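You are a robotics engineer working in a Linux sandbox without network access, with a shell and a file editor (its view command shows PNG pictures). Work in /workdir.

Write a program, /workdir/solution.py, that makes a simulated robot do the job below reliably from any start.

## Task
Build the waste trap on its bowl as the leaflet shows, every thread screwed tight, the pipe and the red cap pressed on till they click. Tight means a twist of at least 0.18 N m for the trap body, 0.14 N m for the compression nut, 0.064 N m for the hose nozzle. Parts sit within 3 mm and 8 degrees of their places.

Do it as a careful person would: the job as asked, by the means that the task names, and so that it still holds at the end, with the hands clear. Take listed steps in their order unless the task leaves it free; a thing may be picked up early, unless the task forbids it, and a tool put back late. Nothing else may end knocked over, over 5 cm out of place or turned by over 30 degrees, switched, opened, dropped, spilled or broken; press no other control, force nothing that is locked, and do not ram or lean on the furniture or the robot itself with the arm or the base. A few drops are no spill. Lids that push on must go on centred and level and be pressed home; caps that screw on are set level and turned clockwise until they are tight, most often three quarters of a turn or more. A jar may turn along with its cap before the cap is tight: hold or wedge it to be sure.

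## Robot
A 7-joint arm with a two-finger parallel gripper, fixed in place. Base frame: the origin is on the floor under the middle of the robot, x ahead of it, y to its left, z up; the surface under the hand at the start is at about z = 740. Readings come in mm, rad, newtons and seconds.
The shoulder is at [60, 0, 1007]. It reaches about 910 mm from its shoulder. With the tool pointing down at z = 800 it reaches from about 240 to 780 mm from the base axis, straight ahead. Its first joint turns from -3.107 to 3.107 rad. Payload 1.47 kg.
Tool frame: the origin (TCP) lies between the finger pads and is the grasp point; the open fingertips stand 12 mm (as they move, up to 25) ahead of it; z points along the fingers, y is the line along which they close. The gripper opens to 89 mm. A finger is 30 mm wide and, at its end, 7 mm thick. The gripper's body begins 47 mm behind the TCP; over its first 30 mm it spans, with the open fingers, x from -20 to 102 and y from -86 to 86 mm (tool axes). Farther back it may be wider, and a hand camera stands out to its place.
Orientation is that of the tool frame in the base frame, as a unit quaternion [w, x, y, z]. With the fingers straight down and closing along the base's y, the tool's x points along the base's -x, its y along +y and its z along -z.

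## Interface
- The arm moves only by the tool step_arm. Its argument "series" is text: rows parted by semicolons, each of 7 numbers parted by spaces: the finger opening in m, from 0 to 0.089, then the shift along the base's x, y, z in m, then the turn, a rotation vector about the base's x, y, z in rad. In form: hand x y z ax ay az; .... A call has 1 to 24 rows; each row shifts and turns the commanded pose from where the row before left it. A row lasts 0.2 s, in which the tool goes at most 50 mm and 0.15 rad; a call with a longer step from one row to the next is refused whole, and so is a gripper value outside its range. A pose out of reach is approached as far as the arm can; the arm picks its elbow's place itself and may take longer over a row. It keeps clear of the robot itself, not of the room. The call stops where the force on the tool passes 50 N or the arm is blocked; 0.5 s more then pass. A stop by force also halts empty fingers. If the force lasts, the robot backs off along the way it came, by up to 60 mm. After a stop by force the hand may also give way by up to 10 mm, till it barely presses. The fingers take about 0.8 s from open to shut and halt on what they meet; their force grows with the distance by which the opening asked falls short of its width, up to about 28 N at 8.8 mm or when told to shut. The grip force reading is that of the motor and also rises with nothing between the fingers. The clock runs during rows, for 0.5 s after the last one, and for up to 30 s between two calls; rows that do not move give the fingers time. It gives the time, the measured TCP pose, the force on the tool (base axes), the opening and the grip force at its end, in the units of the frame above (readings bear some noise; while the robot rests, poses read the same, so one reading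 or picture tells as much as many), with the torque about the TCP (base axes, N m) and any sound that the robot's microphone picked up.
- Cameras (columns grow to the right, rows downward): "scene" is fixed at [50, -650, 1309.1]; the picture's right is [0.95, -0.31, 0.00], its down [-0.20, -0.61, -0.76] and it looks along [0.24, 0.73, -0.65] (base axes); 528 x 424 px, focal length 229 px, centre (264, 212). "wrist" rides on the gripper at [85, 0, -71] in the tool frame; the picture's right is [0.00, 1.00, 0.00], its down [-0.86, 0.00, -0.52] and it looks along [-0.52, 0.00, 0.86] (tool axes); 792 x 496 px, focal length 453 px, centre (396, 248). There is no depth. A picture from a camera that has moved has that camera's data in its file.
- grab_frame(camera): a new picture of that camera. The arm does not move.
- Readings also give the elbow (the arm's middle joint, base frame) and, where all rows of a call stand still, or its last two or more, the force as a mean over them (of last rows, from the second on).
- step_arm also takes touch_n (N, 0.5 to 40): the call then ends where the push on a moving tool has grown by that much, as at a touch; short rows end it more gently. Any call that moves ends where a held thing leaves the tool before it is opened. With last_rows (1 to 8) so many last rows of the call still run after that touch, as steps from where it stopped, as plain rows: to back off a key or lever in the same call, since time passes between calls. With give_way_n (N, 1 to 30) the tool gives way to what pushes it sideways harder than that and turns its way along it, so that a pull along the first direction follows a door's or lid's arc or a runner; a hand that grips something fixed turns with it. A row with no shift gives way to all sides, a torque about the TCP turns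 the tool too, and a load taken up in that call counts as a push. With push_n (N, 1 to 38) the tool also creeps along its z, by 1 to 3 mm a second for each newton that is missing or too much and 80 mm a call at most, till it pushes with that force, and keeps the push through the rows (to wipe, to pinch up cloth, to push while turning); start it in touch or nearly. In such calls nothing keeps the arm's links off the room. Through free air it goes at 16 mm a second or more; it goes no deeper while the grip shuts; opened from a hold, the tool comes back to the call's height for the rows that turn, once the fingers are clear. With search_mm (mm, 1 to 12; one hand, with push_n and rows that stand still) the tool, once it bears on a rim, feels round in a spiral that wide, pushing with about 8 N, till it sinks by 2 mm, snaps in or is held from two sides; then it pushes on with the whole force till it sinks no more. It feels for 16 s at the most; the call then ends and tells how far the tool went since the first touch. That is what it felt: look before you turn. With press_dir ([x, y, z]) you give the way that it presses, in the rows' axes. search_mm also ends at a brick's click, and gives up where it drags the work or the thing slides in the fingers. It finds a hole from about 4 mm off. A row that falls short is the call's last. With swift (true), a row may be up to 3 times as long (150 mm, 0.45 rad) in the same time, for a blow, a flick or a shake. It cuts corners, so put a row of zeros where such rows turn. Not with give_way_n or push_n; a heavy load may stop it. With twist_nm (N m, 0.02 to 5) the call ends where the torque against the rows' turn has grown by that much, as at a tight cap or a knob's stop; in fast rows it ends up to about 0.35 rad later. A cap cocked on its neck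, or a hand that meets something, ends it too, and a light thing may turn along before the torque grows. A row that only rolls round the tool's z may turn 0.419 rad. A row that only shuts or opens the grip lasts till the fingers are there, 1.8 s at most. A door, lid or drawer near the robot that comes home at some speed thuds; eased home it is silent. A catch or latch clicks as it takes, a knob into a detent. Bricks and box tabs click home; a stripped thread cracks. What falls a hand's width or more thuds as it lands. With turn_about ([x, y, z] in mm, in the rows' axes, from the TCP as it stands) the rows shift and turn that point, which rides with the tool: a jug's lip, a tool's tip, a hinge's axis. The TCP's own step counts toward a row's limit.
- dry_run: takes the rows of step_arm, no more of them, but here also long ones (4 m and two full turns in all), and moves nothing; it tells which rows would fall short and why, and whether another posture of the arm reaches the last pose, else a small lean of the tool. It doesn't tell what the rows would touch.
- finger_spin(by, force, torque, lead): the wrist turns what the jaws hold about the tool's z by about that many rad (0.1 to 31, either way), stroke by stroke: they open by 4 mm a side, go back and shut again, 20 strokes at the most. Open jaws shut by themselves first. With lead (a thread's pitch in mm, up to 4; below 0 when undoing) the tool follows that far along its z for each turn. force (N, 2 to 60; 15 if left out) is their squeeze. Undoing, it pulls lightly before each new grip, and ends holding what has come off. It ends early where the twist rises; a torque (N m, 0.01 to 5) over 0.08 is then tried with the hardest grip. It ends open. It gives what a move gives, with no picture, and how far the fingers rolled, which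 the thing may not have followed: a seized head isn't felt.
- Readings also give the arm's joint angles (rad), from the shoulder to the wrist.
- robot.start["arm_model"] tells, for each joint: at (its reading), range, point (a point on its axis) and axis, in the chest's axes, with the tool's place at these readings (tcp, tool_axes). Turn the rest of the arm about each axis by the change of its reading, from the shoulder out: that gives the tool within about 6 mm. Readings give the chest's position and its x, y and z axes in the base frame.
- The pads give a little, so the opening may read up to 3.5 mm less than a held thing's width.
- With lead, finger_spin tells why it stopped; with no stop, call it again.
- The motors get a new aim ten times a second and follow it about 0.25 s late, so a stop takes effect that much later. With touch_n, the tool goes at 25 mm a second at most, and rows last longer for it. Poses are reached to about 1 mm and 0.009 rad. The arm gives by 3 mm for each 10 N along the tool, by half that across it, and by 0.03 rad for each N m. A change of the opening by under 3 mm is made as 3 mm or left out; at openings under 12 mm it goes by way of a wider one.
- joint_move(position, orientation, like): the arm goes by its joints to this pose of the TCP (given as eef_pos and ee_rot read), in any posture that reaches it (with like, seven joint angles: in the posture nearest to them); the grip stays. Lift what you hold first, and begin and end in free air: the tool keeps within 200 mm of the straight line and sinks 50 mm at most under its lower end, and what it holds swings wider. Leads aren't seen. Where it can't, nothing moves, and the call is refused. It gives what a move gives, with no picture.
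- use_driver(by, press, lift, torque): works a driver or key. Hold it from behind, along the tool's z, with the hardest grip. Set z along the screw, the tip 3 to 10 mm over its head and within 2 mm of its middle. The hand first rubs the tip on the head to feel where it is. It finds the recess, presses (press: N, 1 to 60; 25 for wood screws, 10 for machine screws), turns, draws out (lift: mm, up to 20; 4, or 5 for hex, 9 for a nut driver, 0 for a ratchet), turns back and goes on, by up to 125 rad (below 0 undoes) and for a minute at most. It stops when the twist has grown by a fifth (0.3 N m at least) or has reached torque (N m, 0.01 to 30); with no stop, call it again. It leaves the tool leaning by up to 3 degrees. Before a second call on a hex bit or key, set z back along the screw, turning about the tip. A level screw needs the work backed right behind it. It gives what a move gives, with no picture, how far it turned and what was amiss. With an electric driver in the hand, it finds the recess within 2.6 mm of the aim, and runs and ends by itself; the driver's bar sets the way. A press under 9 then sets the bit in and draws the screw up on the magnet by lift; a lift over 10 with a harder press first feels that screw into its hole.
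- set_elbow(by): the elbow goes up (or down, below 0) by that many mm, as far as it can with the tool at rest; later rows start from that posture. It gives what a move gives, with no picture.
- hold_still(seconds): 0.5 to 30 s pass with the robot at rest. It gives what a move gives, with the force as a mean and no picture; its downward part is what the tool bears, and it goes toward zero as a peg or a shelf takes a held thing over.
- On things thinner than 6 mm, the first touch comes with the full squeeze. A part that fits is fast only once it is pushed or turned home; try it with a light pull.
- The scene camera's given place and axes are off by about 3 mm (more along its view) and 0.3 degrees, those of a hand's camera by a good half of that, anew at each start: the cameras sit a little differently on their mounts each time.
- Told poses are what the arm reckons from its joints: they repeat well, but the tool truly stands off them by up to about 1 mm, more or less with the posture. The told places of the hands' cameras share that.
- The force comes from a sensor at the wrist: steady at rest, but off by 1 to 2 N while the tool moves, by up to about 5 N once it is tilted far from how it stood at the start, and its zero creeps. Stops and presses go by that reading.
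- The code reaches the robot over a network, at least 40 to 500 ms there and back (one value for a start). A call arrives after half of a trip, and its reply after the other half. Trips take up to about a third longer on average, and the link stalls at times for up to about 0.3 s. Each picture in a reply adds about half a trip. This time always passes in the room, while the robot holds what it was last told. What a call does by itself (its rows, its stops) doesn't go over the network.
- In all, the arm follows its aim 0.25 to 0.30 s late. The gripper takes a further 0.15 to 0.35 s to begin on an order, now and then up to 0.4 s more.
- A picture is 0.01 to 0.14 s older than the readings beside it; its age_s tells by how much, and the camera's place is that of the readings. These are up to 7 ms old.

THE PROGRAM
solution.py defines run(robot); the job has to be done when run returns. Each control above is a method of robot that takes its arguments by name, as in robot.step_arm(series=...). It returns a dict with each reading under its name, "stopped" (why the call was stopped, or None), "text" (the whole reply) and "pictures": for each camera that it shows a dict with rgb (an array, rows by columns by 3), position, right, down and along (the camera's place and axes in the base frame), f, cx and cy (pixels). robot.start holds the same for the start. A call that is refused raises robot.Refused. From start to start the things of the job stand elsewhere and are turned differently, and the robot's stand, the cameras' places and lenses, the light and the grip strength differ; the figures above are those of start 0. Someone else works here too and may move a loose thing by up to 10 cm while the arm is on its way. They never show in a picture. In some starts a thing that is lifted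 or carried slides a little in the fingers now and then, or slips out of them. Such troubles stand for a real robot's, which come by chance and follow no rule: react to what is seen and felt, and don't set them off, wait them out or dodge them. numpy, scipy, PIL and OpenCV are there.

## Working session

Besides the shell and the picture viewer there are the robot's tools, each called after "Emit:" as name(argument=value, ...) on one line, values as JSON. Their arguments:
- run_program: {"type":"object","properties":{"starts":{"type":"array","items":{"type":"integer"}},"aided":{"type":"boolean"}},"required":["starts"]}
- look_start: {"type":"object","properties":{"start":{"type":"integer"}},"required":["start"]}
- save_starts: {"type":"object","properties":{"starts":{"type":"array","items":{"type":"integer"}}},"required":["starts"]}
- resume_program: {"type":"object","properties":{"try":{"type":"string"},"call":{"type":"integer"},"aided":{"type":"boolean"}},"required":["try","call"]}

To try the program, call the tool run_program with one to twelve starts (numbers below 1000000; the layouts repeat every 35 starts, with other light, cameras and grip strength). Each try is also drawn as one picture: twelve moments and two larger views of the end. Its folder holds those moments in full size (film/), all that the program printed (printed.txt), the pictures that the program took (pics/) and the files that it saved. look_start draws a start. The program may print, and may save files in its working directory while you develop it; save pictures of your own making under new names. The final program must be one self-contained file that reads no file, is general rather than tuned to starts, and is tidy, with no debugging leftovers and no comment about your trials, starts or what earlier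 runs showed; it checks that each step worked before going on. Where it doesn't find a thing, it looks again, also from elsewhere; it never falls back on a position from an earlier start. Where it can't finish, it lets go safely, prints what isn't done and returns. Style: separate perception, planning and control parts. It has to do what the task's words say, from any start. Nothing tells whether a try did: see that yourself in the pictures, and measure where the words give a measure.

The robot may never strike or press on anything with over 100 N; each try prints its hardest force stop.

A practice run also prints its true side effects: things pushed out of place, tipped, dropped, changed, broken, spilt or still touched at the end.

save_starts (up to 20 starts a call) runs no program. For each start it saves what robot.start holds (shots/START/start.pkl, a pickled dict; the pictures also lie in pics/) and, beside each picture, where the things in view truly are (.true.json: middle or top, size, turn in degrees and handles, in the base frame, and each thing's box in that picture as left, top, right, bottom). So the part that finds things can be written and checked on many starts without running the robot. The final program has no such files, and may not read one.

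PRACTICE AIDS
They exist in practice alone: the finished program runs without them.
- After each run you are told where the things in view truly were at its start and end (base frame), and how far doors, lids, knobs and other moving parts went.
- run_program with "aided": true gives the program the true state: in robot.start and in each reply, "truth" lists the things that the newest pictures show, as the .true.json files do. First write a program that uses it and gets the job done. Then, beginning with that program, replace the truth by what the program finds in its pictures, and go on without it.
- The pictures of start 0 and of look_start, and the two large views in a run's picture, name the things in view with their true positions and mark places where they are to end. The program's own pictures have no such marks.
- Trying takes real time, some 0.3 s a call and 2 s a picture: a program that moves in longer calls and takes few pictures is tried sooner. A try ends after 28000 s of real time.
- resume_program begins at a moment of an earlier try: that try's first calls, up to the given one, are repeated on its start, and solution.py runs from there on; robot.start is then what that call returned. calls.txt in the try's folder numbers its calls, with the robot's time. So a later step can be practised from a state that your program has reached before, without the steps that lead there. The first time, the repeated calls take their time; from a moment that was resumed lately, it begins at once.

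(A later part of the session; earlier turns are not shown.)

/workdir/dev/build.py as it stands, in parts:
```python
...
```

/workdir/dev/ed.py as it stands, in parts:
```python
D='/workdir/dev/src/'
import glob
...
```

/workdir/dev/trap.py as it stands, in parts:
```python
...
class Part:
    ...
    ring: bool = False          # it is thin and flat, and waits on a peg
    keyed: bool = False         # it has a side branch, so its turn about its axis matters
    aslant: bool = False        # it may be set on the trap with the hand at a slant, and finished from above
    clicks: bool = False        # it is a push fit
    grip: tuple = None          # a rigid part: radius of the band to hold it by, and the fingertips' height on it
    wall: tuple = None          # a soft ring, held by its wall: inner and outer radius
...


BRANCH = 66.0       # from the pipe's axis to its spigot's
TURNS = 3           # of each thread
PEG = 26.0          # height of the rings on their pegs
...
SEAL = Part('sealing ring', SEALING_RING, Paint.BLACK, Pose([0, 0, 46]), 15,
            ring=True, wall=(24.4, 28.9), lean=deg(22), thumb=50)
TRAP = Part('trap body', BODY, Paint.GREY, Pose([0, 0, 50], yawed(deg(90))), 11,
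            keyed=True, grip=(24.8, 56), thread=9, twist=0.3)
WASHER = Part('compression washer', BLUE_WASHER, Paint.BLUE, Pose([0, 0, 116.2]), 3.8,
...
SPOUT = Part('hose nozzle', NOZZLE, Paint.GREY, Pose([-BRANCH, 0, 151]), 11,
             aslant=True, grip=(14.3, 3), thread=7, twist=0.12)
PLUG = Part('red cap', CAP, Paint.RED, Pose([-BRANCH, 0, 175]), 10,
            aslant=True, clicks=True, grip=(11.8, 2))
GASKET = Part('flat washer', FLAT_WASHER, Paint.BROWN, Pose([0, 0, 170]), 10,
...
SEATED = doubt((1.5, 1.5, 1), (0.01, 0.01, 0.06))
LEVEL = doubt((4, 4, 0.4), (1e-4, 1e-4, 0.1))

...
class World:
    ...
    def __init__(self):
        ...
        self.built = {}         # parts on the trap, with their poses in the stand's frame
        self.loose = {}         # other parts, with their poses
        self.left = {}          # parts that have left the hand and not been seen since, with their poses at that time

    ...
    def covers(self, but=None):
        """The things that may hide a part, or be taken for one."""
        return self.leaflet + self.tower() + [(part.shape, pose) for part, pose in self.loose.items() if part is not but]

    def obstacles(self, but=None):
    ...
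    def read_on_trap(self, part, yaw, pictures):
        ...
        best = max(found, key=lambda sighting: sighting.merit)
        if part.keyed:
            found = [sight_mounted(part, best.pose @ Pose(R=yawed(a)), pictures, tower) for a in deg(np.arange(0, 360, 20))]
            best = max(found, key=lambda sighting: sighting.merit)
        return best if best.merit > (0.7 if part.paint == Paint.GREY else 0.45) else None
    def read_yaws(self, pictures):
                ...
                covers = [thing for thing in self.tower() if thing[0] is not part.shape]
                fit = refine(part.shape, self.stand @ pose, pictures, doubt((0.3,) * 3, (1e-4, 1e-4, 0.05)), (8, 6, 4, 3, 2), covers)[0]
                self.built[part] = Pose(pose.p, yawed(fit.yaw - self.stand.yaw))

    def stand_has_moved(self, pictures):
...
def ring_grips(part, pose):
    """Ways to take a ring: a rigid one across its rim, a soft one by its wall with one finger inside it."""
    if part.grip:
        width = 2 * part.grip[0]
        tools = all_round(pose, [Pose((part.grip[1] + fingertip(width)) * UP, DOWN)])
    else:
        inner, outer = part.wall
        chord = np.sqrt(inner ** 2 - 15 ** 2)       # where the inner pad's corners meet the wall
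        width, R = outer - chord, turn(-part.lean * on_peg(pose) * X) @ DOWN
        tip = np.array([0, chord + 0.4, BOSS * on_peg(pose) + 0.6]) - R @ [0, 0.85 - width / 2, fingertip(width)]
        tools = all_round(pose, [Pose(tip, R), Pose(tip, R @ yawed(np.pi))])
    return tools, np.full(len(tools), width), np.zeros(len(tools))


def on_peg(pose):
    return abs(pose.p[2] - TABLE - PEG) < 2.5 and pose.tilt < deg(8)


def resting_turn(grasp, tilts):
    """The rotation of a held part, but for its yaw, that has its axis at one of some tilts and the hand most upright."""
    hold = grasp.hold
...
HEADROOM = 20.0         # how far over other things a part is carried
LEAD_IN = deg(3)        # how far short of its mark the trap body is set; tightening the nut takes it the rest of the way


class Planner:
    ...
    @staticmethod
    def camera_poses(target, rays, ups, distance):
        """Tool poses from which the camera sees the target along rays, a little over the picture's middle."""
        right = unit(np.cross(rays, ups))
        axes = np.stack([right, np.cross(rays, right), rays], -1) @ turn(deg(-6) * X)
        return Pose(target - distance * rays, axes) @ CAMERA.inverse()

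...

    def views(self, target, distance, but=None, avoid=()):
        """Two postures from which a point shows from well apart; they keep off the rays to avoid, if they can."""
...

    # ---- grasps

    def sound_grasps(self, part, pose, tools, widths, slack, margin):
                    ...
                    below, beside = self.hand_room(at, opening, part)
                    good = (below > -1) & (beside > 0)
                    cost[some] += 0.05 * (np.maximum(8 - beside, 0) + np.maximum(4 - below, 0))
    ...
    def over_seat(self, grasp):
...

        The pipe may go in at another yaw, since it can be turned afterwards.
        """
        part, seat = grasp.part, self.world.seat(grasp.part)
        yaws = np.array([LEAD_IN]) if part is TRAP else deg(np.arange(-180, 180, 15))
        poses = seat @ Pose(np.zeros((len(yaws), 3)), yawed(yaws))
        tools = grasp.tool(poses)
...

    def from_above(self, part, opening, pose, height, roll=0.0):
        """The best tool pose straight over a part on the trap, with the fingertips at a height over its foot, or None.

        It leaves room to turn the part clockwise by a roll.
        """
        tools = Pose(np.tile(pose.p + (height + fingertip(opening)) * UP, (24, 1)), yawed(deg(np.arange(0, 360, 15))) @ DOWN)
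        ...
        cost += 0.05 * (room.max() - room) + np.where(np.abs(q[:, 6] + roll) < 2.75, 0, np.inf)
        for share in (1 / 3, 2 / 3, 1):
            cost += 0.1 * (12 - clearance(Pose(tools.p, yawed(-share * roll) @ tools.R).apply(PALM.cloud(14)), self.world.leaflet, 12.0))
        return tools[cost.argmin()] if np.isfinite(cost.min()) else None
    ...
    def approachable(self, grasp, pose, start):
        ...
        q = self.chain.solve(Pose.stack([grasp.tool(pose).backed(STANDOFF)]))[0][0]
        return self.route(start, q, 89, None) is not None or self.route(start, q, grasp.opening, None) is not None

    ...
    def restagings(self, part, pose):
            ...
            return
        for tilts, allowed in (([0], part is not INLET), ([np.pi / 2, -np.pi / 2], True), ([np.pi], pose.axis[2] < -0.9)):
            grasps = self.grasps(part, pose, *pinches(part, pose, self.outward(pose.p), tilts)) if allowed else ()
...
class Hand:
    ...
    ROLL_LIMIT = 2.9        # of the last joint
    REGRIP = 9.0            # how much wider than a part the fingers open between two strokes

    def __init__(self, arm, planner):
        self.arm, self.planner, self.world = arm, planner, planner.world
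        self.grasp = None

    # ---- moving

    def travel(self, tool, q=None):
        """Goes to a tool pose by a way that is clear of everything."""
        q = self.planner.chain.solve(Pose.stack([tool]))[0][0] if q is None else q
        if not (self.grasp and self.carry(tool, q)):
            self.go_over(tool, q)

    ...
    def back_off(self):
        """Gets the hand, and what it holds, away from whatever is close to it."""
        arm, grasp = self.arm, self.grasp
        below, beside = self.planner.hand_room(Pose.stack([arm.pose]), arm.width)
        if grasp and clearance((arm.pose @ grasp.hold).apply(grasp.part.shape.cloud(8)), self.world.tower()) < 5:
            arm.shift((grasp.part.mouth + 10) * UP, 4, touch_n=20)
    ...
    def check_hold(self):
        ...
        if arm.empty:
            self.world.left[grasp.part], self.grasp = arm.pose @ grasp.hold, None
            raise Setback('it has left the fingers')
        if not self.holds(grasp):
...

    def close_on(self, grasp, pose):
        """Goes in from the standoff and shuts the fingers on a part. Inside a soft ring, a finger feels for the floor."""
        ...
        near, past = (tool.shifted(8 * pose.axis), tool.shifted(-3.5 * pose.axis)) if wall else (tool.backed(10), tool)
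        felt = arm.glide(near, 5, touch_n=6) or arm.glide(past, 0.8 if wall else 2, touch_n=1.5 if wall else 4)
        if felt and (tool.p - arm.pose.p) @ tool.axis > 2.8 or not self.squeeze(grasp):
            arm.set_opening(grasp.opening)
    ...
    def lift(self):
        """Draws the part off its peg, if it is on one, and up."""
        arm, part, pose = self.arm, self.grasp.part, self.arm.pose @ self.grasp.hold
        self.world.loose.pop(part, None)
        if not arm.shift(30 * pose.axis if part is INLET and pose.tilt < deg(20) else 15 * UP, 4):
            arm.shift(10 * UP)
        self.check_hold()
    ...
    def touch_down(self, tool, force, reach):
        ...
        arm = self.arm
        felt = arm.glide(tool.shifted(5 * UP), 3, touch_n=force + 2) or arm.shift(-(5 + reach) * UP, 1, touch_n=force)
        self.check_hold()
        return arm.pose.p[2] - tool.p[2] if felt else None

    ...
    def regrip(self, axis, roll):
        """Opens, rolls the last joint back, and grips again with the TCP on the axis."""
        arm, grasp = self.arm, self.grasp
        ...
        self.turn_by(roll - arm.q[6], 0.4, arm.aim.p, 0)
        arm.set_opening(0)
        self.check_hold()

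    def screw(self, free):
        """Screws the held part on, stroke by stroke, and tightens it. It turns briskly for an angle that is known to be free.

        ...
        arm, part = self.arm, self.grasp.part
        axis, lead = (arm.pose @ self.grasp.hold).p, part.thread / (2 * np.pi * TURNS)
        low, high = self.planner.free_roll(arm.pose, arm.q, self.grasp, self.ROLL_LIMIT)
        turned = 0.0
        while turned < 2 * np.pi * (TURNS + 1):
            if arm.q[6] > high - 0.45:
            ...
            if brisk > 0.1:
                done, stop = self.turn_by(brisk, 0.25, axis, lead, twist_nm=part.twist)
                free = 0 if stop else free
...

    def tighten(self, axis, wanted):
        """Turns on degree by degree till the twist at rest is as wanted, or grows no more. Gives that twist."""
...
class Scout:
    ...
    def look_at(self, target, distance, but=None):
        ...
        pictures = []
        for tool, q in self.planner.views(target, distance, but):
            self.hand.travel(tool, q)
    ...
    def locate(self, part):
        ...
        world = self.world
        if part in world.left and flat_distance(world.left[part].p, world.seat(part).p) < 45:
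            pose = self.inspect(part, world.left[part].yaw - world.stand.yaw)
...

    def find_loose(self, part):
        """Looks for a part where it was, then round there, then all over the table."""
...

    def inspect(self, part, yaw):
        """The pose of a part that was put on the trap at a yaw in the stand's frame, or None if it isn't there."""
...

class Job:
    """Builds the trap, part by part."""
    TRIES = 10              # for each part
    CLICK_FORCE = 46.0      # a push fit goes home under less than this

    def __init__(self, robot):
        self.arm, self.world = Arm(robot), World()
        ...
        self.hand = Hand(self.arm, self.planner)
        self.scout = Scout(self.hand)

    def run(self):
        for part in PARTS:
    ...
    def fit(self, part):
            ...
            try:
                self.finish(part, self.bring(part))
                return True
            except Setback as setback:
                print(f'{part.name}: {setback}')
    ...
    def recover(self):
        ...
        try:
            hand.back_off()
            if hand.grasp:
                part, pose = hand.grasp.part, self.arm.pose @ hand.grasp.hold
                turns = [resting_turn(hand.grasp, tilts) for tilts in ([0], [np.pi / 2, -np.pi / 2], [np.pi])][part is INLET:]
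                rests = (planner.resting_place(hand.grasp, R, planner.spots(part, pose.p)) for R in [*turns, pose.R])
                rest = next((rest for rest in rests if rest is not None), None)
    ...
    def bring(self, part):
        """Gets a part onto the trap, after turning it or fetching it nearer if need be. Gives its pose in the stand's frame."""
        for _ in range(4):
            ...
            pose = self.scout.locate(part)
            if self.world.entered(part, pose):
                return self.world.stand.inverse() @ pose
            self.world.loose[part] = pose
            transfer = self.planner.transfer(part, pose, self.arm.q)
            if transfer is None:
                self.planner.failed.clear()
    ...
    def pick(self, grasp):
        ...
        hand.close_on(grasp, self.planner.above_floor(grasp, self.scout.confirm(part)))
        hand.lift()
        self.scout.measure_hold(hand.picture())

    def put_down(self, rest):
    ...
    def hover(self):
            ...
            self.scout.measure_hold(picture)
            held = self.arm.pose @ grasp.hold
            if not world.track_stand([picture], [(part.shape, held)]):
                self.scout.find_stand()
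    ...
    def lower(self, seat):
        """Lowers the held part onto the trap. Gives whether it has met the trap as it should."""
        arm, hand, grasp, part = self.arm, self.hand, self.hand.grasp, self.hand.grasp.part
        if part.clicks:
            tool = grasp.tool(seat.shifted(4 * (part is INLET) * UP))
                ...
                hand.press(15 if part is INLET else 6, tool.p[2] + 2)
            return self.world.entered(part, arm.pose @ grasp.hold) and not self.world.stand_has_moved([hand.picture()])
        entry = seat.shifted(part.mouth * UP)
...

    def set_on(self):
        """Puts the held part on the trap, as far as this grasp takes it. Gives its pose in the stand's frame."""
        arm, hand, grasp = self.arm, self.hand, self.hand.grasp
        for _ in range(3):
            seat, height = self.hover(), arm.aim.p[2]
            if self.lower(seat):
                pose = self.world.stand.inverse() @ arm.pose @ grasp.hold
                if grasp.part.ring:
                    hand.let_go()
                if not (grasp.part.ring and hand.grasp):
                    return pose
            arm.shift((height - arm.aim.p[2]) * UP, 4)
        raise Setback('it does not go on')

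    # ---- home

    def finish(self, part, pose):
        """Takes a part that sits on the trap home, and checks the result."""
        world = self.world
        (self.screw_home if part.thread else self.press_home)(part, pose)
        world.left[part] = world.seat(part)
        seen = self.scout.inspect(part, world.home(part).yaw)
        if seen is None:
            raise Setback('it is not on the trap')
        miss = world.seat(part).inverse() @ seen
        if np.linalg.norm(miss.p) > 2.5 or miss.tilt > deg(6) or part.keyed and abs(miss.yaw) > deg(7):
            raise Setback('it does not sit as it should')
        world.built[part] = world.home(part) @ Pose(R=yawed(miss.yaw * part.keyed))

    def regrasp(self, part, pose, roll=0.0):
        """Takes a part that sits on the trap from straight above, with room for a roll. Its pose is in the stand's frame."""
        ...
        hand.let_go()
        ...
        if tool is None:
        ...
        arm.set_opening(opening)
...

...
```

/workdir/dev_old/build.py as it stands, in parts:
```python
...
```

```bash
cd /workdir && cp -r dev/src dev/src_v2 && cat > /tmp/e1.py <<'E'
import sys; sys.path.insert(0,'/workdir/dev')
from ed import *
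# ---- kit
sub('15',"""    keyed: bool = False         # it has a side branch, so its turn about its axis matters
""","""    keyed: bool = False         # it has a side branch, so its turn about its axis matters
    lead_in: float = 0.0        # how far short of its mark it is set, since tightening what goes on it turns it on
    laid: float = np.pi / 2     # the tilt at which to lay it on its side, so that it stays there
""")
sub('15',"keyed=True, grip=(24.8, 56), thread=9, twist=0.3)","keyed=True, lead_in=deg(4.5), grip=(24.8, 56), thread=9, twist=0.3)")
sub('15',"aslant=True, grip=(14.3, 3), thread=7","laid=deg(100), aslant=True, grip=(14.3, 3), thread=7")
sub('15',"aslant=True, clicks=True, grip=(11.8, 2))","laid=deg(102), aslant=True, clicks=True, grip=(11.8, 2))")
sub('15',"lean=deg(22), thumb=50)","lean=deg(22), thumb=52)")
# ---- world
sub('28',"""        self.loose = {}         # other parts, with their poses
""","""        self.perched = {}       # likewise the part that is on the trap, but has not been found to be home yet
        self.loose = {}         # other parts, with their poses
""")
sub('28',"""        return self.leaflet + self.tower() + [(part.shape, pose) for part, pose in self.loose.items() if part is not but]
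""","""        others = {**self.loose, **{part: self.stand @ pose for part, pose in self.perched.items()}}
        return self.leaflet + self.tower() + [(part.shape, pose) for part, pose in others.items() if part is not but]
""")
sub('28',"""        if part.keyed:
            found = [sight_mounted(part, best.pose @ Pose(R=yawed(a)), pictures, tower) for a in deg(np.arange(0, 360, 20))]
""","""        for angles in (np.arange(0, 360, 20), np.arange(-12, 13, 3)) if part.keyed else ():
            found = [sight_mounted(part, best.pose @ Pose(R=yawed(a)), pictures, tower) for a in deg(angles)]
""")
sub('28',"""                fit = refine(part.shape, self.stand @ pose, pictures, doubt((0.3,) * 3, (1e-4, 1e-4, 0.05)), (8, 6, 4, 3, 2), covers)[0]
                self.built[part] = Pose(pose.p, yawed(fit.yaw - self.stand.yaw))
""","""                guesses = [self.stand @ pose @ Pose(R=yawed(a)) for a in deg([0, -4, 4])]
                fits = [refine(part.shape, guess, pictures, TURNING, (6, 4, 3, 2), covers) for guess in guesses]
                self.built[part] = Pose(pose.p, yawed(max(fits, key=lambda fit: fit[1])[0].yaw - self.stand.yaw))
""")
sub('26',"LEVEL = doubt(","TURNING = doubt((0.3, 0.3, 0.3), (1e-4, 1e-4, 0.05))\nLEVEL = doubt(")
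# ---- plan
between('40',"    if part.grip:\n        width = 2 * part.grip[0]","def on_peg","""    if part.grip:
        width = 2 * part.grip[0]
        tools = all_round(pose, [Pose((part.grip[1] + fingertip(width)) * UP, DOWN)])
        return tools, np.full(len(tools), width), np.zeros(len(tools))
    inner, outer = part.wall
    chord = np.sqrt(inner ** 2 - 15 ** 2)       # where the inner pad's corners meet the wall
    width, tools, costs = outer - chord, [], []
    ways = [(part.lean, BOSS + 0.6)] if on_peg(pose) else itertools.product(deg([0, 11, 22]), (0.6, 1.6, 2.6))
    for lean, height in ways:
        R = turn(-lean * X) @ DOWN
        tip = np.array([0, chord + 0.4, height]) - R @ [0, 0.85 - width / 2, fingertip(width)]
        tools += [Pose(tip, R), Pose(tip, R @ yawed(np.pi))]
        costs.append(0.5 * lean + 0.3 * height)
    tools = all_round(pose, tools)
    return tools, np.full(len(tools), width), np.repeat(costs, len(tools) // len(costs))


""")
sub('40',"LEAD_IN = deg(3)        # how far short of its mark the trap body is set; tightening the nut takes it the rest of the way\n","")
sub('40',"""    def camera_poses(target, rays, ups, distance):
        \"\"\"Tool poses from which the camera sees the target along rays, a little over the picture's middle.\"\"\"
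        right = unit(np.cross(rays, ups))
        axes = np.stack([right, np.cross(rays, right), rays], -1) @ turn(deg(-6) * X)
""","""    def camera_poses(target, rays, ups, distance, aside=0.0):
        \"\"\"Tool poses from which the camera sees the target along rays, a little over the picture's middle and so far aside.\"\"\"
        right = unit(np.cross(rays, ups))
        axes = np.stack([right, np.cross(rays, right), rays], -1) @ pitched(aside) @ turn(deg(-6) * X)
""")
between('40',"    def views(self, target","    # ---- grasps","""    def views(self, target, distance, but=None, laden=False):
        \"\"\"Two postures from which a point shows from well apart. A laden hand looks past its load, to the left and the right.\"\"\"
        world, out = self.world, self.outward(target)
        rays = np.array([np.sin(slant) * heading(bearing(out) + angle) - np.cos(slant) * UP
                         for slant in deg([12, 24, 36]) for angle in deg(np.arange(0, 360, 30))])
        rays = np.tile(rays, (3, 1))
        ups = np.repeat(heading(bearing(out) + deg([0, 70, -70])), len(rays) // 3, 0)
        eyes, around, hidden = target - distance * rays, target + 30 * heading(deg([0, 90, 180, 270])), 0
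        for point in (target, *around):
            for shape, pose in world.covers(but):
                beyond = point + (point - eyes) * (point[2] - TABLE - 4) / (eyes[:, 2:] - point[2])
                if flat_distance(pose.p, target) > 5:
                    hidden += shape.hides(pose.local(beyond), pose.local(eyes))
        options = []
        for aside in deg([-25, 25] if laden else [0]):
            tools = self.camera_poses(target, rays, ups, distance, aside)
            q, cost = self.reach(tools)
            cost += np.where(self.hand_room(tools, 89)[1] > 15, 0.15 * hidden, np.inf) + 0.3 * angle_between(tools.axis, -UP) ** 2
            options.append((tools, q, cost))
        first, second = options[0], options[-1]
        pairs = first[2][:, None] + second[2] + 2 * np.maximum(deg(42) - angle_between(rays[:, None], rays), 0)
        best = np.unravel_index(pairs.argmin(), pairs.shape)
        return [(tools[k], q[k]) for (tools, q, _), k in zip((first, second), best)] if np.isfinite(pairs.min()) else []

""")
sub('40',"good = (below > -1) & (beside > 0)","good = (below > -1) & (beside > -0.5)")
sub('40',"""        The pipe may go in at another yaw, since it can be turned afterwards.
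        \"\"\"
        part, seat = grasp.part, self.world.seat(grasp.part)
        yaws = np.array([LEAD_IN]) if part is TRAP else deg(np.arange(-180, 180, 15))
""","""        The camera has to have the trap in view. The pipe may go in at another yaw, since it can be turned afterwards.
        \"\"\"
        part, seat = grasp.part, self.world.seat(grasp.part)
        _, down, along = CAMERA.local(grasp.hold.apply(-(HOVER + 10) * UP))
        if abs(down) > 0.5 * along:
            return None
        yaws = np.array([part.lead_in]) if part is TRAP else deg(np.arange(-180, 180, 15))
""")
sub('40',"""    def from_above(self, part, opening, pose, height, roll=0.0):""","""    def from_above(self, part, opening, pose, height, roll=0.0, across=None):""")
sub('40',"""        It leaves room to turn the part clockwise by a roll.
""","""        It leaves room to turn the part clockwise by a roll, and has the fingers across a direction if it can.
""")
sub('40',"""        for share in (1 / 3, 2 / 3, 1):
""","""        cost += 0 if across is None else 0.5 * (tools.R[:, :, 0] @ across) ** 2
        for share in (1 / 3, 2 / 3, 1):
""")
sub('40',"return self.route(start, q, 89, None) is not None or self.route(start, q, grasp.opening, None) is not None","return self.route(start, q, grasp.opening, None) is not None")
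sub('40',"([np.pi / 2, -np.pi / 2], True), ([np.pi], pose","([part.laid, -part.laid], True), ([np.pi], pose")
# ---- control
sub('50',"""    def close_on(self, grasp, pose):""","""    def feel(self, goal, stride, force, expected):
        \"\"\"Goes toward a goal till something is felt. A touch well short of where it is expected may be noise, and is tried again.\"\"\"
        arm, way = self.arm, unit(goal.p - self.arm.aim.p)
        for _ in range(4):
            start = arm.pose.p
            felt = arm.glide(goal, stride, touch_n=force)
            if not felt or (expected.p - arm.pose.p) @ way < 1.5 or (arm.pose.p - start) @ way < 1:
                break
        return felt

    def close_on(self, grasp, pose):""")
sub('50',"""        felt = arm.glide(near, 5, touch_n=6) or arm.glide(past, 0.8 if wall else 2, touch_n=1.5 if wall else 4)
""","""        felt = arm.glide(near, 5, touch_n=6) or self.feel(past, 0.8 if wall else 2, 1.5 if wall else 4, tool)
""")
sub('50',"""        self.world.loose.pop(part, None)
        if not arm.shift(30""","""        self.world.loose.pop(part, None)
        self.world.perched.pop(part, None)
        if not arm.shift(30""")
sub('50',"""        felt = arm.glide(tool.shifted(5 * UP), 3, touch_n=force + 2) or arm.shift(-(5 + reach) * UP, 1, touch_n=force)
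""","""        arm.glide(tool.shifted(5 * UP), 3, touch_n=force + 2)
        felt = self.feel(tool.shifted(-reach * UP), 1, force, tool)
""")
sub('50',"""        arm, grasp = self.arm, self.grasp
        arm.set_opening(grasp.width + self.REGRIP)
""","""        arm, grasp, held = self.arm, self.grasp, self.held
        arm.set_opening(grasp.width + self.REGRIP)
""")
sub('50',"""        arm.set_opening(0)
        self.check_hold()

    def screw""","""        arm.set_opening(0)
        grasp.hold = arm.pose.inverse() @ held
        self.check_hold()

    def screw""")
sub('50',"Opens, rolls the last joint back, and grips","Opens, brings the last joint to a roll, and grips")
sub('50',"""        self.grasp = None

    # ---- moving
""","""        self.grasp = None

    @property
    def held(self):
        \"\"\"The pose of the part in the hand.\"\"\"
        return self.arm.pose @ self.grasp.hold

    # ---- moving
""")
sub('50',"axis, lead = (arm.pose @ self.grasp.hold).p, part.thread / (2 * np.pi * TURNS)","axis, lead = self.held.p, part.thread / THREAD_ANGLE")
sub('50',"while turned < 2 * np.pi * (TURNS + 1):","while turned < THREAD_ANGLE + 2 * np.pi:")
sub('50',"self.turn_by(brisk, 0.25, axis","self.turn_by(brisk, self.BRISK, axis")
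sub('50',"    REGRIP = 9.0 ","    BRISK = 0.145           # how far the hand turns in a row where a thread runs free\n    REGRIP = 9.0 ")
sub('15',"TURNS = 3           # of each thread","THREAD_ANGLE = 6 * np.pi        # how far each thread turns till it is tight")
sub('50',"""    def tighten(self, axis, wanted):""","""    def unscrew(self):
        \"\"\"Undoes the held part, stroke by stroke, till it comes away at a light pull.\"\"\"
        arm, part = self.arm, self.grasp.part
        axis, lead = self.held.p, part.thread / THREAD_ANGLE
        low, high = self.planner.free_roll(arm.pose, arm.q, self.grasp, self.ROLL_LIMIT)
        for angle in (THREAD_ANGLE + 0.8, np.pi, np.pi):
            while angle > 0.1:
                if arm.q[6] < low + 0.45:
                    self.regrip(axis, high)
                angle += min(self.turn_by(-min(angle, arm.q[6] - low), self.BRISK, axis, lead)[0], -0.1)
            start = arm.aim
            if not arm.shift(6 * UP, 1, touch_n=4):
                return self.lift()
            arm.glide(start, 2)
        self.let_go()
        raise Setback('it does not come undone')

    def tighten(self, axis, wanted):""")
sub('50',"clearance((arm.pose @ grasp.hold).apply(","clearance(self.held.apply(")
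sub('50',"""            self.world.left[grasp.part], self.grasp = arm.pose @ grasp.hold, None
            raise""","""            self.world.left[grasp.part], self.grasp = self.held, None
            raise""")
sub('50',"self.world.left[grasp.part], self.grasp = arm.pose @ grasp.hold, None","self.world.left[grasp.part], self.grasp = self.held, None")
sub('50',"self.grasp.part, self.arm.pose @ self.grasp.hold","self.grasp.part, self.held")
# ---- job
sub('60',"self.planner.views(target, distance, but):","self.planner.views(target, distance, but, self.hand.grasp is not None):")
between('60',"        if part in world.left and flat_distance(world.left[part].p","    def find_loose","""        if part not in world.perched and part in world.left and flat_distance(world.left[part].p, world.seat(part).p) < 45:
            world.perched[part] = Pose(world.home(part).p, yawed(world.left[part].yaw - world.stand.yaw))
        pose = self.inspect(part) if part in world.perched else None
        return self.find_loose(part) if pose is None else pose

""")
between('60',"    def inspect(self, part, yaw):","class Job","""    def inspect(self, part):
        \"\"\"The pose of the part that was put on the trap, or None if it isn't there.\"\"\"
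        world = self.world
        self.arm.set_opening(89)
        for _ in range(2):
            pictures = self.look_at(world.seat(part).apply(part.shape.middle), 210, part)
            if pictures and world.track_stand(pictures, [(part.shape, world.stand @ world.perched[part])]):
                world.read_yaws(pictures)
                sighting = world.read_on_trap(part, (world.stand @ world.perched.pop(part)).yaw, pictures)
                if sighting:
                    world.perched[part] = world.stand.inverse() @ sighting.pose
                return sighting and sighting.pose
            self.find_stand()
        raise Setback('the trap could not be measured')

    def sight_trap(self, part):
        \"\"\"Measures the trap, with a part on it, from where the hand is.\"\"\"
        picture = self.hand.picture()
        if not self.world.track_stand([picture], [(part.shape, self.world.stand @ self.world.perched[part])]):
            raise Setback('the trap has been moved')
        return picture


""")
sub('60',"""    CLICK_FORCE = 46.0      # a push fit goes home under less than this
""","""    CLICK_FORCE = 46.0      # a push fit goes home under less than this
    THUMB_FORCE = 12.0      # to press down what has no click to pass
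""")
sub('60',"""        self.scout = Scout(self.hand)
""","""        self.scout = Scout(self.hand)
        self.clicks = 0         # how many clicks had been heard when the part at hand was picked up
""")
sub('60',"""                self.finish(part, self.bring(part))
""","""                self.bring(part)
                self.finish(part)
""")
sub('60',"""                part, pose = hand.grasp.part, self.arm.pose @ hand.grasp.hold
                turns = [resting_turn(hand.grasp, tilts) for tilts in ([0], [np.pi / 2, -np.pi / 2], [np.pi])][part is INLET:]
""","""                part, pose = hand.grasp.part, hand.held
                turns = [resting_turn(hand.grasp, tilts) for tilts in ([0], [part.laid, -part.laid], [np.pi])][part is INLET:]
""")
sub('60',"if need be. Gives its pose in the stand's frame.","if need be.")
sub('60',"""                return self.world.stand.inverse() @ pose
            self.world.loose[part] = pose
""","""                return
            self.world.loose[part] = pose
""")
sub('60',"""        hand.lift()
        self.scout.measure_hold""","""        hand.lift()
        self.clicks = self.arm.clicks
        self.scout.measure_hold""")
sub('60',"            held = self.arm.pose @ grasp.hold\n","            held = hand.held\n")
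sub('60',"self.world.entered(part, arm.pose @ grasp.hold)","self.world.entered(part, hand.held)")
sub('60',"        arm, hand, grasp, part = self.arm, self.hand, self.hand.grasp, self.hand.grasp.part\n","        hand, grasp, part = self.hand, self.hand.grasp, self.hand.grasp.part\n")
between('60',"    def set_on(self):","def run(robot)",'''    def set_on(self):
        """Puts the held part on the trap, as far as this grasp takes it."""
        arm, hand, world, part = self.arm, self.hand, self.world, self.hand.grasp.part
        for _ in range(3):
            seat, height = self.hover(), arm.aim.p[2]
            if self.lower(seat):
                pose = world.stand.inverse() @ hand.held
                if part.ring:
                    hand.let_go()
                if not (part.ring and hand.grasp):
                    world.perched[part] = pose
                    return
            arm.shift((height - arm.aim.p[2]) * UP, 4)
        raise Setback('it does not go on')

    # ---- home

    def finish(self, part):
        """Takes the part that sits on the trap home, and checks the result."""
        world = self.world
        try:
            (self.screw_home if part.thread else self.press_home)(part)
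        finally:
            self.hand.let_go()
        world.perched[part] = Pose(world.home(part).p, world.perched[part].R)
        seen = self.scout.inspect(part)
        if seen is None:
            raise Setback('it is not on the trap')
        miss = world.seat(part).inverse() @ seen
        if np.linalg.norm(miss.p) > 2.5 or miss.tilt > deg(6):
            raise Setback('it does not sit as it should')
        if part.keyed and abs(miss.yaw - part.lead_in) > deg(4.5 if part.thread else 3):
            if part.thread:
                self.regrasp(part)
                self.hand.unscrew()
            raise Setback('it does not face as it should')
        del world.perched[part]
        world.built[part] = world.home(part) @ Pose(R=yawed(miss.yaw * part.keyed))

    def regrasp(self, part, roll=0.0):
        """Takes the part that sits on the trap from straight above, with room for a roll."""
        arm, hand, world, (radius, height) = self.arm, self.hand, self.world, part.grip
        hand.let_go()
        opening, pose = 2 * radius + Hand.REGRIP, Pose(world.perched[part].p, yawed(world.perched[part].yaw))
        tool = self.planner.from_above(part, opening, world.stand @ pose, height, roll)
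        if tool is None:
            raise Setback('the trap is out of reach')
        arm.set_opening(opening)
        hand.travel(tool.backed(STANDOFF))
        grasp = Grasp(part, tool.inverse() @ world.stand @ pose, 2 * radius, opening)
        picture = self.scout.sight_trap(part)
        seen = refine(part.shape, world.stand @ pose, [picture], SEATED, (7, 5, 3, 2, 1.5))[0]
        hand.close_on(grasp, Pose(seen.p, yawed(seen.yaw if part.keyed else (world.stand @ pose).yaw)))

    def screw_home(self, part):
        """Screws a part tight. One that has only just been set on has all its thread to go; else its height tells."""
        arm, hand, world = self.arm, self.hand, self.world
        height = min(world.perched[part].p[2] - world.home(part).p[2], part.thread)
        free = THREAD_ANGLE - 0.45 if hand.grasp else THREAD_ANGLE * max(height - 1.5, 0) / part.thread
        if hand.grasp is None or angle_between(arm.pose.axis, -UP) > deg(6):
            self.regrasp(part)
        hand.press(3, arm.pose.p[2] - 4)
        if not hand.screw(free):
            raise Setback('it did not come tight')

    def press_home(self, part):
        """Turns a part to its mark, if it has one, and presses it down: a push fit till it clicks, a ring till it lies flat."""
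        arm, hand, world = self.arm, self.hand, self.world
        roll = wrap(world.perched[part].yaw - part.seat.yaw)
        if part.keyed and abs(roll) > deg(2):
            self.regrasp(part, roll)
            hand.turn_by(wrap(hand.held.yaw - world.seat(part).yaw), 0.1, hand.held.p, 0, twist_nm=0.5)
            world.perched[part] = world.stand.inverse() @ hand.held
        hand.let_go()
        if part.clicks:
            wanted = self.CLICK_FORCE if arm.clicks == self.clicks else self.THUMB_FORCE
            force, _ = self.thumb(part, wanted)
            if arm.clicks == self.clicks and force < wanted - 2:
                raise Setback('it did not click')
        elif not any(self.thumb(part, self.THUMB_FORCE, across)[1] < 2
                     for across in heading(bearing(arm.pose.R[:, 1]) + deg([0, 90, 45, 135]))):
            raise Setback('it does not go down')

    def thumb(self, part, force, across=None):
        """Presses the part on the trap down with the fingertips. Gives the force, and how far over its seat it then is."""
        arm, hand, world = self.arm, self.hand, self.world
        planned = world.seat(part)
        tool = self.planner.from_above(part, part.thumb, planned, part.shape.height, across=across)
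        if tool is None:
            raise Setback('the trap is out of reach')
        arm.set_opening(part.thumb)
        hand.travel(tool.backed(30))
        self.scout.sight_trap(part)
        tool = tool.shifted(world.seat(part).p - planned.p)
        over = hand.touch_down(tool, 2, 6)
        if over is None or part.clicks and over > 0.6 * part.mouth:
            raise Setback('the fingers did not meet it where they should')
        force = hand.press(force, tool.p[2] - 10, till_click=part.clicks)
        over = arm.pose.p[2] - tool.p[2]
        hand.withdraw(30)
        return force, over


''')
sub('/workdir/dev/wrap.py',"left={p.name:P(v) for p,v in w.left.items()},","left={p.name:P(v) for p,v in w.left.items()},perched={p.name:P(v) for p,v in w.perched.items()},")
sub('/workdir/dev/wrap.py',"    w.left={by[n]","    w.perched={by[n]:P(p) for n,p in d.get('perched',{}).items()}\n    w.left={by[n]")
sub('/workdir/dev/wrap.py',"(Hand,'screw go_over_',True)","(Hand,'screw unscrew',True),(Job,'thumb',False)")
E
python3 /tmp/e1.py && python3 dev/build.py && cat dev/smoke.py | head -40; grep -n "TURNS\|LEAD_IN" dev/trap.py; cat dev/data.py
```

```text
"""runs solution.py against a stub that replays nothing: only catches start-up errors"""
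import os,sys,pickle,runpy,shutil,traceback
os.makedirs('/tmp/smoke_start8',exist_ok=True); os.chdir('/tmp/smoke_start8')
for f in os.listdir('.'): os.remove(f)
class Done(BaseException): pass
class R:
    class Refused(Exception): pass
    start=pickle.load(open('/workdir/shots/8/start.pkl','rb')); n=0
    def __getattr__(self,name):
        def f(**k):
            R.n+=1
            if R.n>4: raise Done
            return dict(R.start,stopped=None,text='')
        return f
try: runpy.run_path('/workdir/solution.py')['run'](R())
except Done: print('smoke ok')
if os.path.exists('log.txt'): print(open('log.txt').read()[-600:])
import sys; sys.path.insert(0,'/workdir/dev')
from viz import *
def data(s):
    D=load(f'/workdir/data/{s}.pk')
    for d in D.values(): d['rgb']=cv2.imdecode(d['png'],1)
    return D
def alltruth(D,upto=None):
    names={}
    for k,d in D.items():
        for t in d['truth'] or []: names[t['name']]=t
        if k==upto: break
    return names
def tpose(t): return Pose([*t['centre'][:2],740],yawed(deg(t['yaw'])))
def pics(D,keys,lens): 
    out=[]
    for k in keys:
        if k in D: d=D[k]; p=Picture(d,lens,Pose(d['p'],d['R']),d['w']); p.rgb=d['rgb']; out.append(p)
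    return out
import glob,time
ALL=sorted(int(f.split('/')[-1][:-3]) for f in glob.glob('/workdir/data/*.pk'))
SURVEY=[f's{i}' for i in range(7)]
TN={'red cap':'blanking cap'}
def terr(part,pose,T):
    t=T.get(TN.get(part.name,part.name))
    if pose is None: return 'NONE'
    if t is None: return 'notruth'
    c=pose.apply(part.shape.middle); tl=np.degrees(pose.tilt)
    return f"{np.linalg.norm(c-t['centre']):.1f}/{tl-t['tilt']:.0f}"
def layout(D):
    lens=Lens(); P=pics(D,SURVEY,lens); lens.balance(P)
    G=Ground(P,TABLE+SLAB,[360,200],850); B=find_boards(P,G); S=find_stand(P,G)
    G0=Ground(P,TABLE,[360,200],850); out=find_table(G0,B+[(PLATE,S)]); L=find_leaflet(P,G0,out)
    return lens,P,B,S,out,L
import os
def prepared(s):
    D=data(s); f=f'/workdir/data/{s}.lay'
    if not os.path.exists(f):
        lens,P,B,S,out,L=layout(D); C=pics(D,['b0','b1','b2','b3'],lens); lens.mount,_=calibrate(BOWL,tpose(alltruth(D)['trap bowl stand']),C); pickle.dump((lens,S,out,L),open(f,'wb'))
    lens,S,out,L=load(f); return D,lens,[(LEAFLET,L),(BOWL,S),(LUG,S)],out
def two(D,lens,part):
    n=TN.get(part.name,part.name); T=alltruth(D,n); c=np.array(T[n]['centre']); P=pics(D,SURVEY,lens)
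    far=min((p for p in P if p.shows(p.project(c)+np.array([[0,0],[25,25],[-25,-25],[25,-25],[-25,25]])).all()),key=lambda p:abs(flat_distance(p.camera.p,c)-230),default=P[3])
    return pics(D,[n],lens)+[far],T
NOM=Pose([85,0,-71],Rotation.from_matrix(np.array([[0,1,0],[-0.8562,0,-0.5167],[-0.5167,0,0.8562]]).T).as_matrix())
def pics(D,keys,lens): 
    out=[]
    for k in keys:
        if k in D:
            d=D[k]; told=Pose(d['position'],Rotation.from_matrix(np.column_stack([d['right'],d['down'],d['along']])).as_matrix())
            p=Picture(d,lens,told@NOM.inverse(),d['w']); p.rgb=d['rgb']; out.append(p)
    return out
def layout(D):
    lens=Lens(); P=pics(D,SURVEY,lens); lens.balance(P)
    G=Ground(P,TABLE+SLAB,[360,200],850); B=find_boards(P,G); S=find_stand(P,G)
    G0=Ground(P,TABLE,[360,200],850); out=find_table(G0,B+[(PLATE,S)]); L=find_leaflet(P,G0,out)
    sl=calibrate(lens,P,[b for b in B if b[0] is BOARD]+[(PLATE,S)],D['s0']['w'])
    return lens,P,sl,sl[-1][1],out,L
def prepared(s):
    D=data(s); f=f'/workdir/data/{s}.lay'
    if not os.path.exists(f):
        lens,P,B,S,out,L=layout(D); pickle.dump((lens,S,out,L),open(f,'wb')); print('   cal',s,lens.mount.p,np.degrees(turn_vector(lens.mount.R)),[round(p.p[2],1) for _,p in B])
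    lens,S,out,L=load(f); return D,lens,[(LEAFLET,L),(BOWL,S),(LUG,S)],out
def world_of(s):
    f=f'/workdir/data/{s}.world'
    D=data(s); w=World()
    if not os.path.exists(f):
        P=pics(D,SURVEY,w.lens); w.read_layout(P,D['s0']['w']); w.read_parts(P,PARTS)
        for part in list(w.loose):
            if TN.get(part.name,part.name) in D:
                V,T=two(D,w.lens,part); r=search(part,V,w)
                if r: w.loose[part]=r.pose
        nm={id(v):k for k,v in globals().items() if isinstance(v,Shape)}
        pickle.dump((w.outline,[(nm[id(a)],b) for a,b in w.boards],w.leaflet[0][1],w.stand,{p.name:v for p,v in w.loose.items()}),open(f,'wb'))
    w.outline,b,l,w.stand,lo=load(f); w.boards=[(globals()[n],p) for n,p in b]; w.leaflet=[(LEAFLET,l)]; w.loose={p:lo[p.name] for p in PARTS if p.name in lo}
    return w,Chain(load(f'/workdir/shots/{s}/start.pkl'))
```

```bash
cd /workdir && cat > /tmp/e2.py <<'E'
import sys; sys.path.insert(0,'/workdir/dev')
from ed import *
sub('60',"""        try:
            (self.screw_home if part.thread else self.press_home)(part)
        finally:
            self.hand.let_go()
        world.perched[part] = Pose(world.home(part).p, world.perched[part].R)
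""","""        (self.screw_home if part.thread else self.press_home)(part)
        world.perched[part] = world.home(part)
""")
sub('60',"""            raise Setback('it did not come tight')
""","""            raise Setback('it did not come tight')
        hand.let_go()
""")
sub('60',"""        try:
            hand.back_off()
""","""        try:
            if hand.grasp and hand.grasp.part in self.world.perched:
                hand.let_go()
            hand.back_off()
""")
sub('60',"""            if self.world.entered(part, pose):
                return
""","""            if self.world.entered(part, pose):
                self.world.loose.pop(part, None)
                self.world.perched[part] = self.world.stand.inverse() @ pose
                return
""")
sub('50',"""        self.let_go()
        raise Setback('it does not come undone')""","""        raise Setback('it does not come undone')""")
E
python3 /tmp/e2.py && python3 dev/build.py && (time python3 /tmp/t4.py 0 1 2 3 5 6 > /tmp/o1 2>&1 & python3 /tmp/t4.py 16 18 19 23 27 28 > /tmp/o2 2>&1; wait; cat /tmp/o1 /tmp/o2)
cat > /tmp/t7.py <<'E'
import sys; sys.path.insert(0,'/workdir/dev')
import pk,pickle,time
from trap import *
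np.set_printoptions(precision=1,suppress=True)
p,w=pk.picture('033_9',19); ch=Chain(pickle.load(open('/workdir/shots/9/start.pkl','rb'))); pl=Planner(ch,w)
pose=Pose([133.7,467.3,764.7]); p2,_=pk.picture('033_9',18,w); s=search(SEAL,[p2,p],w); print(s.pose.p,s.pose.axis*100)
w.loose[SEAL]=s.pose; q=ch.solve(Pose.stack([p.tool]))[0][0]
t=pl.transfer(SEAL,s.pose,q); print(t and (t.grasp.hold.p,np.degrees(t.grasp.hold.tilt),t.grasp.tool(s.pose).p,t.grasp.tool(s.pose).axis*100))
import glob
for k in range(20,45):
    d=pk.raw('033_4',k)
    if d['n'] in (215,220,226,231,254,259): print(k,d['n'])
E
python3 /tmp/t7.py
```

```text
 0 |body 96>0(36,-60) | nut 0>0(10,10) |pipe | cap FAIL(t13) |sher
 1 | nut 0>0(10,10) |pipe 89>90(11,10) 90>0(61,-30) | cap |sher
 2 |body 0>0(10,10) | nut 0>0(10,10) |pipe 41>0(-25,20) | cap 180>102(58,-20) 102>0(62,-40) |sher
 3 |body 0>0(10,10) | nut 0>0(20,20) |pipe 85>0(55,-30) |zzle 105>100(5,10) 100>0(60,-40) | cap |sher
 5 | nut 0>0(20,20) |pipe 84>0(54,-30) | cap 180>102(58,-20) 102>0(52,-50) |sher
 6 |body 0>0(20,20) | nut 22>0(-22,0) |pipe 85>0(56,-30) | cap |sher
16 |body 15>0(-20,-10) | nut 18>0(26,40) |pipe | cap |sher
18 | nut 23>0(23,0) |pipe 84>0(56,-30) |zzle 104>100(-4,0) 100>0(52,-50) | cap |sher
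19 |body 0>0(20,20) | nut 23>0(23,0) |pipe 77>0(-48,30) |zzle 104>0(-37,70) | cap |sher
23 |body 0>0(10,10) | nut 0>0(30,30) |pipe 39>0(29,-10) | cap 180>102(58,-20) 102>0(62,-40) |sher
27 |body 22>0(-22,0) | nut 28>0(28,0) |pipe 90>90(-0,0) 90>0(-50,40) | cap 180>102(58,-20) 102>0(62,-40) |sher
28 |body unseen | nut 25>0(25,0) |pipe 94>90(-6,-10) 90>0(60,-30) | cap 180>102(58,-20) 102>0(62,-40) |sher
[133.8 467.3 764.7] [  3.8 -24.2  97. ]
(array([ 0. , 23.1, 29.4]), np.float64(169.00000000000006), array([129.1, 488.3, 795.3]), array([  0.1,   5.6, -99.8]))
33 215
34 220
35 226
36 231
38 254
39 259
real	0m38.070s
user	0m37.070s
sys	0m0.606s
```

```bash
cd /workdir && cat > /tmp/t8.py <<'E'
import sys; sys.path.insert(0,'/workdir/dev')
import pk,pickle,time
from trap import *
np.set_printoptions(precision=1,suppress=True)
for a,b in ((33,34),(35,36),(38,39)):
    p,w=pk.picture('033_4',b); p2,_=pk.picture('033_4',a,w); P=[p2,p]
    w.track_stand(P,[(BODY,w.seat(TRAP))]); t=time.process_time()
    s=w.read_on_trap(TRAP,w.seat(TRAP).yaw,P); print(np.degrees(s.pose.yaw)-90,s.merit,p.truth['trap body']['yaw'],time.process_time()-t)
from data import world_of
w,ch=world_of(0); print(w.loose[PLUG].p,np.degrees(w.loose[PLUG].tilt),w.gap(PLUG,w.loose[PLUG]))
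E
python3 /tmp/t8.py; grep -h 'search(red' runs/033_start0/log.txt
```

```text
-135.4667883275577 1.3787164530727276 -136.0 4.306890979
-135.29944815676114 1.3420982800434524 -136.0 4.306366829000001
-135.26222314138178 1.3788544443054642 -135.0 4.2920621489999995
[399.41 -80.4  748.5 ] 13.464032845979808 -5.901748163737653
==     search(red cap [pic1 pic2 pic3 pic4 ..]) -> S(<[399. -81. 752.] t0.0 y-0.0> o0.99 s0.68 m1.41) mid[399.  -81.  758.5] true@0:[400.0, -81.0, 758.0] t0 y-11.0 z[752.0, 765.0]
==   search(red cap [pic88 pic89]) -> S(<[399.7 -80.6 752.4] t0.0 y-0.6> o0.98 s0.70 m1.44) mid[399.7 -80.6 758.9] true@0:[400.0, -81.0, 758.0] t0 y-11.0 z[752.0, 765.0]
```

```bash
cd /workdir && python3 -c "
import pickle
for s in (1,4): print([pickle.load(open(f'runs/033_start{s}/ck{k}.pk','rb'))[0] for k in range(8)])" && cat > solution.py <<'E'
import sys; sys.path.insert(0,'/workdir/dev')
import wrap,trap
from trap import *
def main(job):
    sc=Hand.screw; n=[0]
    def screw(self,free):
        n[0]+=1
        if n[0]==1:
            self.turn_by(0.6,0.025,self.held.p,0.477); free-=0.6
        return sc(self,free)
    Hand.screw=screw
    job.fit(TRAP)
def run(robot): wrap.go(robot,resume='/workdir/runs/033_start1/ck1.pk',most=3,surveys=4,main=main)
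E
```

```text
[0, 86, 153, 206, 295, 389, 451, 516]
[0, 85, 259, 312, 409, 638, 698, 760]
```

Emit:
resume_program(try="033_start1", call=86, aided=true)

```text
start 1: the program crashed; ended at 139 s after 0 calls; force stops 0; side effects: none; picture: runs/034_start1/film.png
truly, at the start (base frame, mm): trap bowl stand middle [403.0, 407.0, 770.0], turned -148.0 degrees; sealing ring middle [222.0, 529.0, 768.0], turned -51.0 degrees; compression washer middle [160.0, 607.0, 769.0], turned -51.0 degrees; flat washer middle [633.0, 172.0, 768.0], turned -35.0 degrees; trap body middle [277.0, 647.0, 787.0], turned -78.0 degrees; compression nut middle [232.0, 737.0, 761.0], turned -51.0 degrees; inlet pipe middle [732.0, 217.0, 764.0], turned 83.0 degrees; hose nozzle middle [599.0, 234.0, 769.0], turned 163.0 degrees; blanking cap middle [618.0, 332.0, 758.0], turned -55.0 degrees; trap parts board middle [246.0, 612.0, 754.0], turned -51.0 degrees
truly, at the end (base frame, mm): trap bowl stand middle [403.0, 407.0, 770.0], turned -148.0 degrees; sealing ring middle [403.0, 407.0, 795.0], turned -77.0 degrees; compression washer middle [160.0, 607.0, 769.0], turned -51.0 degrees; flat washer middle [633.0, 172.0, 768.0], turned -35.0 degrees; trap body middle [277.0, 647.0, 787.0], turned -77.0 degrees; compression nut middle [232.0, 737.0, 761.0], turned -51.0 degrees; inlet pipe middle [732.0, 217.0, 764.0], turned 83.0 degrees; hose nozzle middle [599.0, 234.0, 769.0], turned 163.0 degrees; blanking cap middle [618.0, 332.0, 758.0], turned -55.0 degrees; trap parts board middle [246.0, 612.0, 754.0], turned -51.0 degrees; inlet parts board middle [624.0, 264.0, 759.0], turned -35.0 degrees; trap leaflet middle [636.0, 652.0, 873.0], turned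 -46.0 degrees
Traceback (most recent call last):
  File "solution.py", line 13, in run
    def run(robot): wrap.go(robot,resume='/workdir/runs/033_start1/ck1.pk',most=3,surveys=4,main=main)
                    ^^^^^^^
AttributeError: 'function' object has no attribute 'go'
```

```bash
cd /workdir && sed -i 's/^import wrap,trap/import wrap as dev,trap/; s/wrap.go/dev.go/' solution.py && python3 dev/smoke.py | tail -3
```

```text
#88 joint  p=[ 409.   343.5 1078.5] tl=0.0 j7=-2.36 F=[0. 0. 0.] T=[0.0, 0.0, 0.0] w=88.7/89 ff=0.1 ['']
#89 step_1  p=[ 409.   343.5 1078.5] tl=0.0 j7=-2.36 F=[0. 0. 0.] T=[0.0, 0.0, 0.0] w=88.7/89 ff=0.1 ['']
```

Emit:
resume_program(try="033_start1", call=86, aided=true)

```text
start 1: the program ran to its end; ended at 1066 s after 457 calls; force stops 0; side effects: st body is still touched; picture: runs/035_start1/film.png
truly, at the start (base frame, mm): trap bowl stand middle [403.0, 407.0, 770.0], turned -148.0 degrees; sealing ring middle [222.0, 529.0, 768.0], turned -51.0 degrees; compression washer middle [160.0, 607.0, 769.0], turned -51.0 degrees; flat washer middle [633.0, 172.0, 768.0], turned -35.0 degrees; trap body middle [277.0, 647.0, 787.0], turned -78.0 degrees; compression nut middle [232.0, 737.0, 761.0], turned -51.0 degrees; inlet pipe middle [732.0, 217.0, 764.0], turned 83.0 degrees; hose nozzle middle [599.0, 234.0, 769.0], turned 163.0 degrees; blanking cap middle [618.0, 332.0, 758.0], turned -55.0 degrees; trap parts board middle [246.0, 612.0, 754.0], turned -51.0 degrees
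truly, at the end (base frame, mm): trap bowl stand middle [402.0, 408.0, 770.0], turned -151.0 degrees; sealing ring middle [402.0, 407.0, 788.0], turned -74.0 degrees; compression washer middle [160.0, 607.0, 769.0], turned -51.0 degrees; flat washer middle [633.0, 172.0, 768.0], turned -35.0 degrees; trap body middle [414.0, 413.0, 865.0], turned -65.0 degrees; compression nut middle [232.0, 737.0, 761.0], turned -51.0 degrees; inlet pipe middle [732.0, 217.0, 764.0], turned 83.0 degrees; hose nozzle middle [599.0, 234.0, 769.0], turned 163.0 degrees; blanking cap middle [618.0, 332.0, 758.0], turned -55.0 degrees; trap parts board middle [246.0, 612.0, 754.0], turned -51.0 degrees; inlet parts board middle [624.0, 264.0, 759.0], turned -35.0 degrees; trap leaflet middle [636.0, 652.0, 873.0], turned -46.0 degrees
trap body: it does not face as it should
trap body: it does not face as it should
trap body: it does not face as it should
trap body: it does not face as it should
ABORT
```

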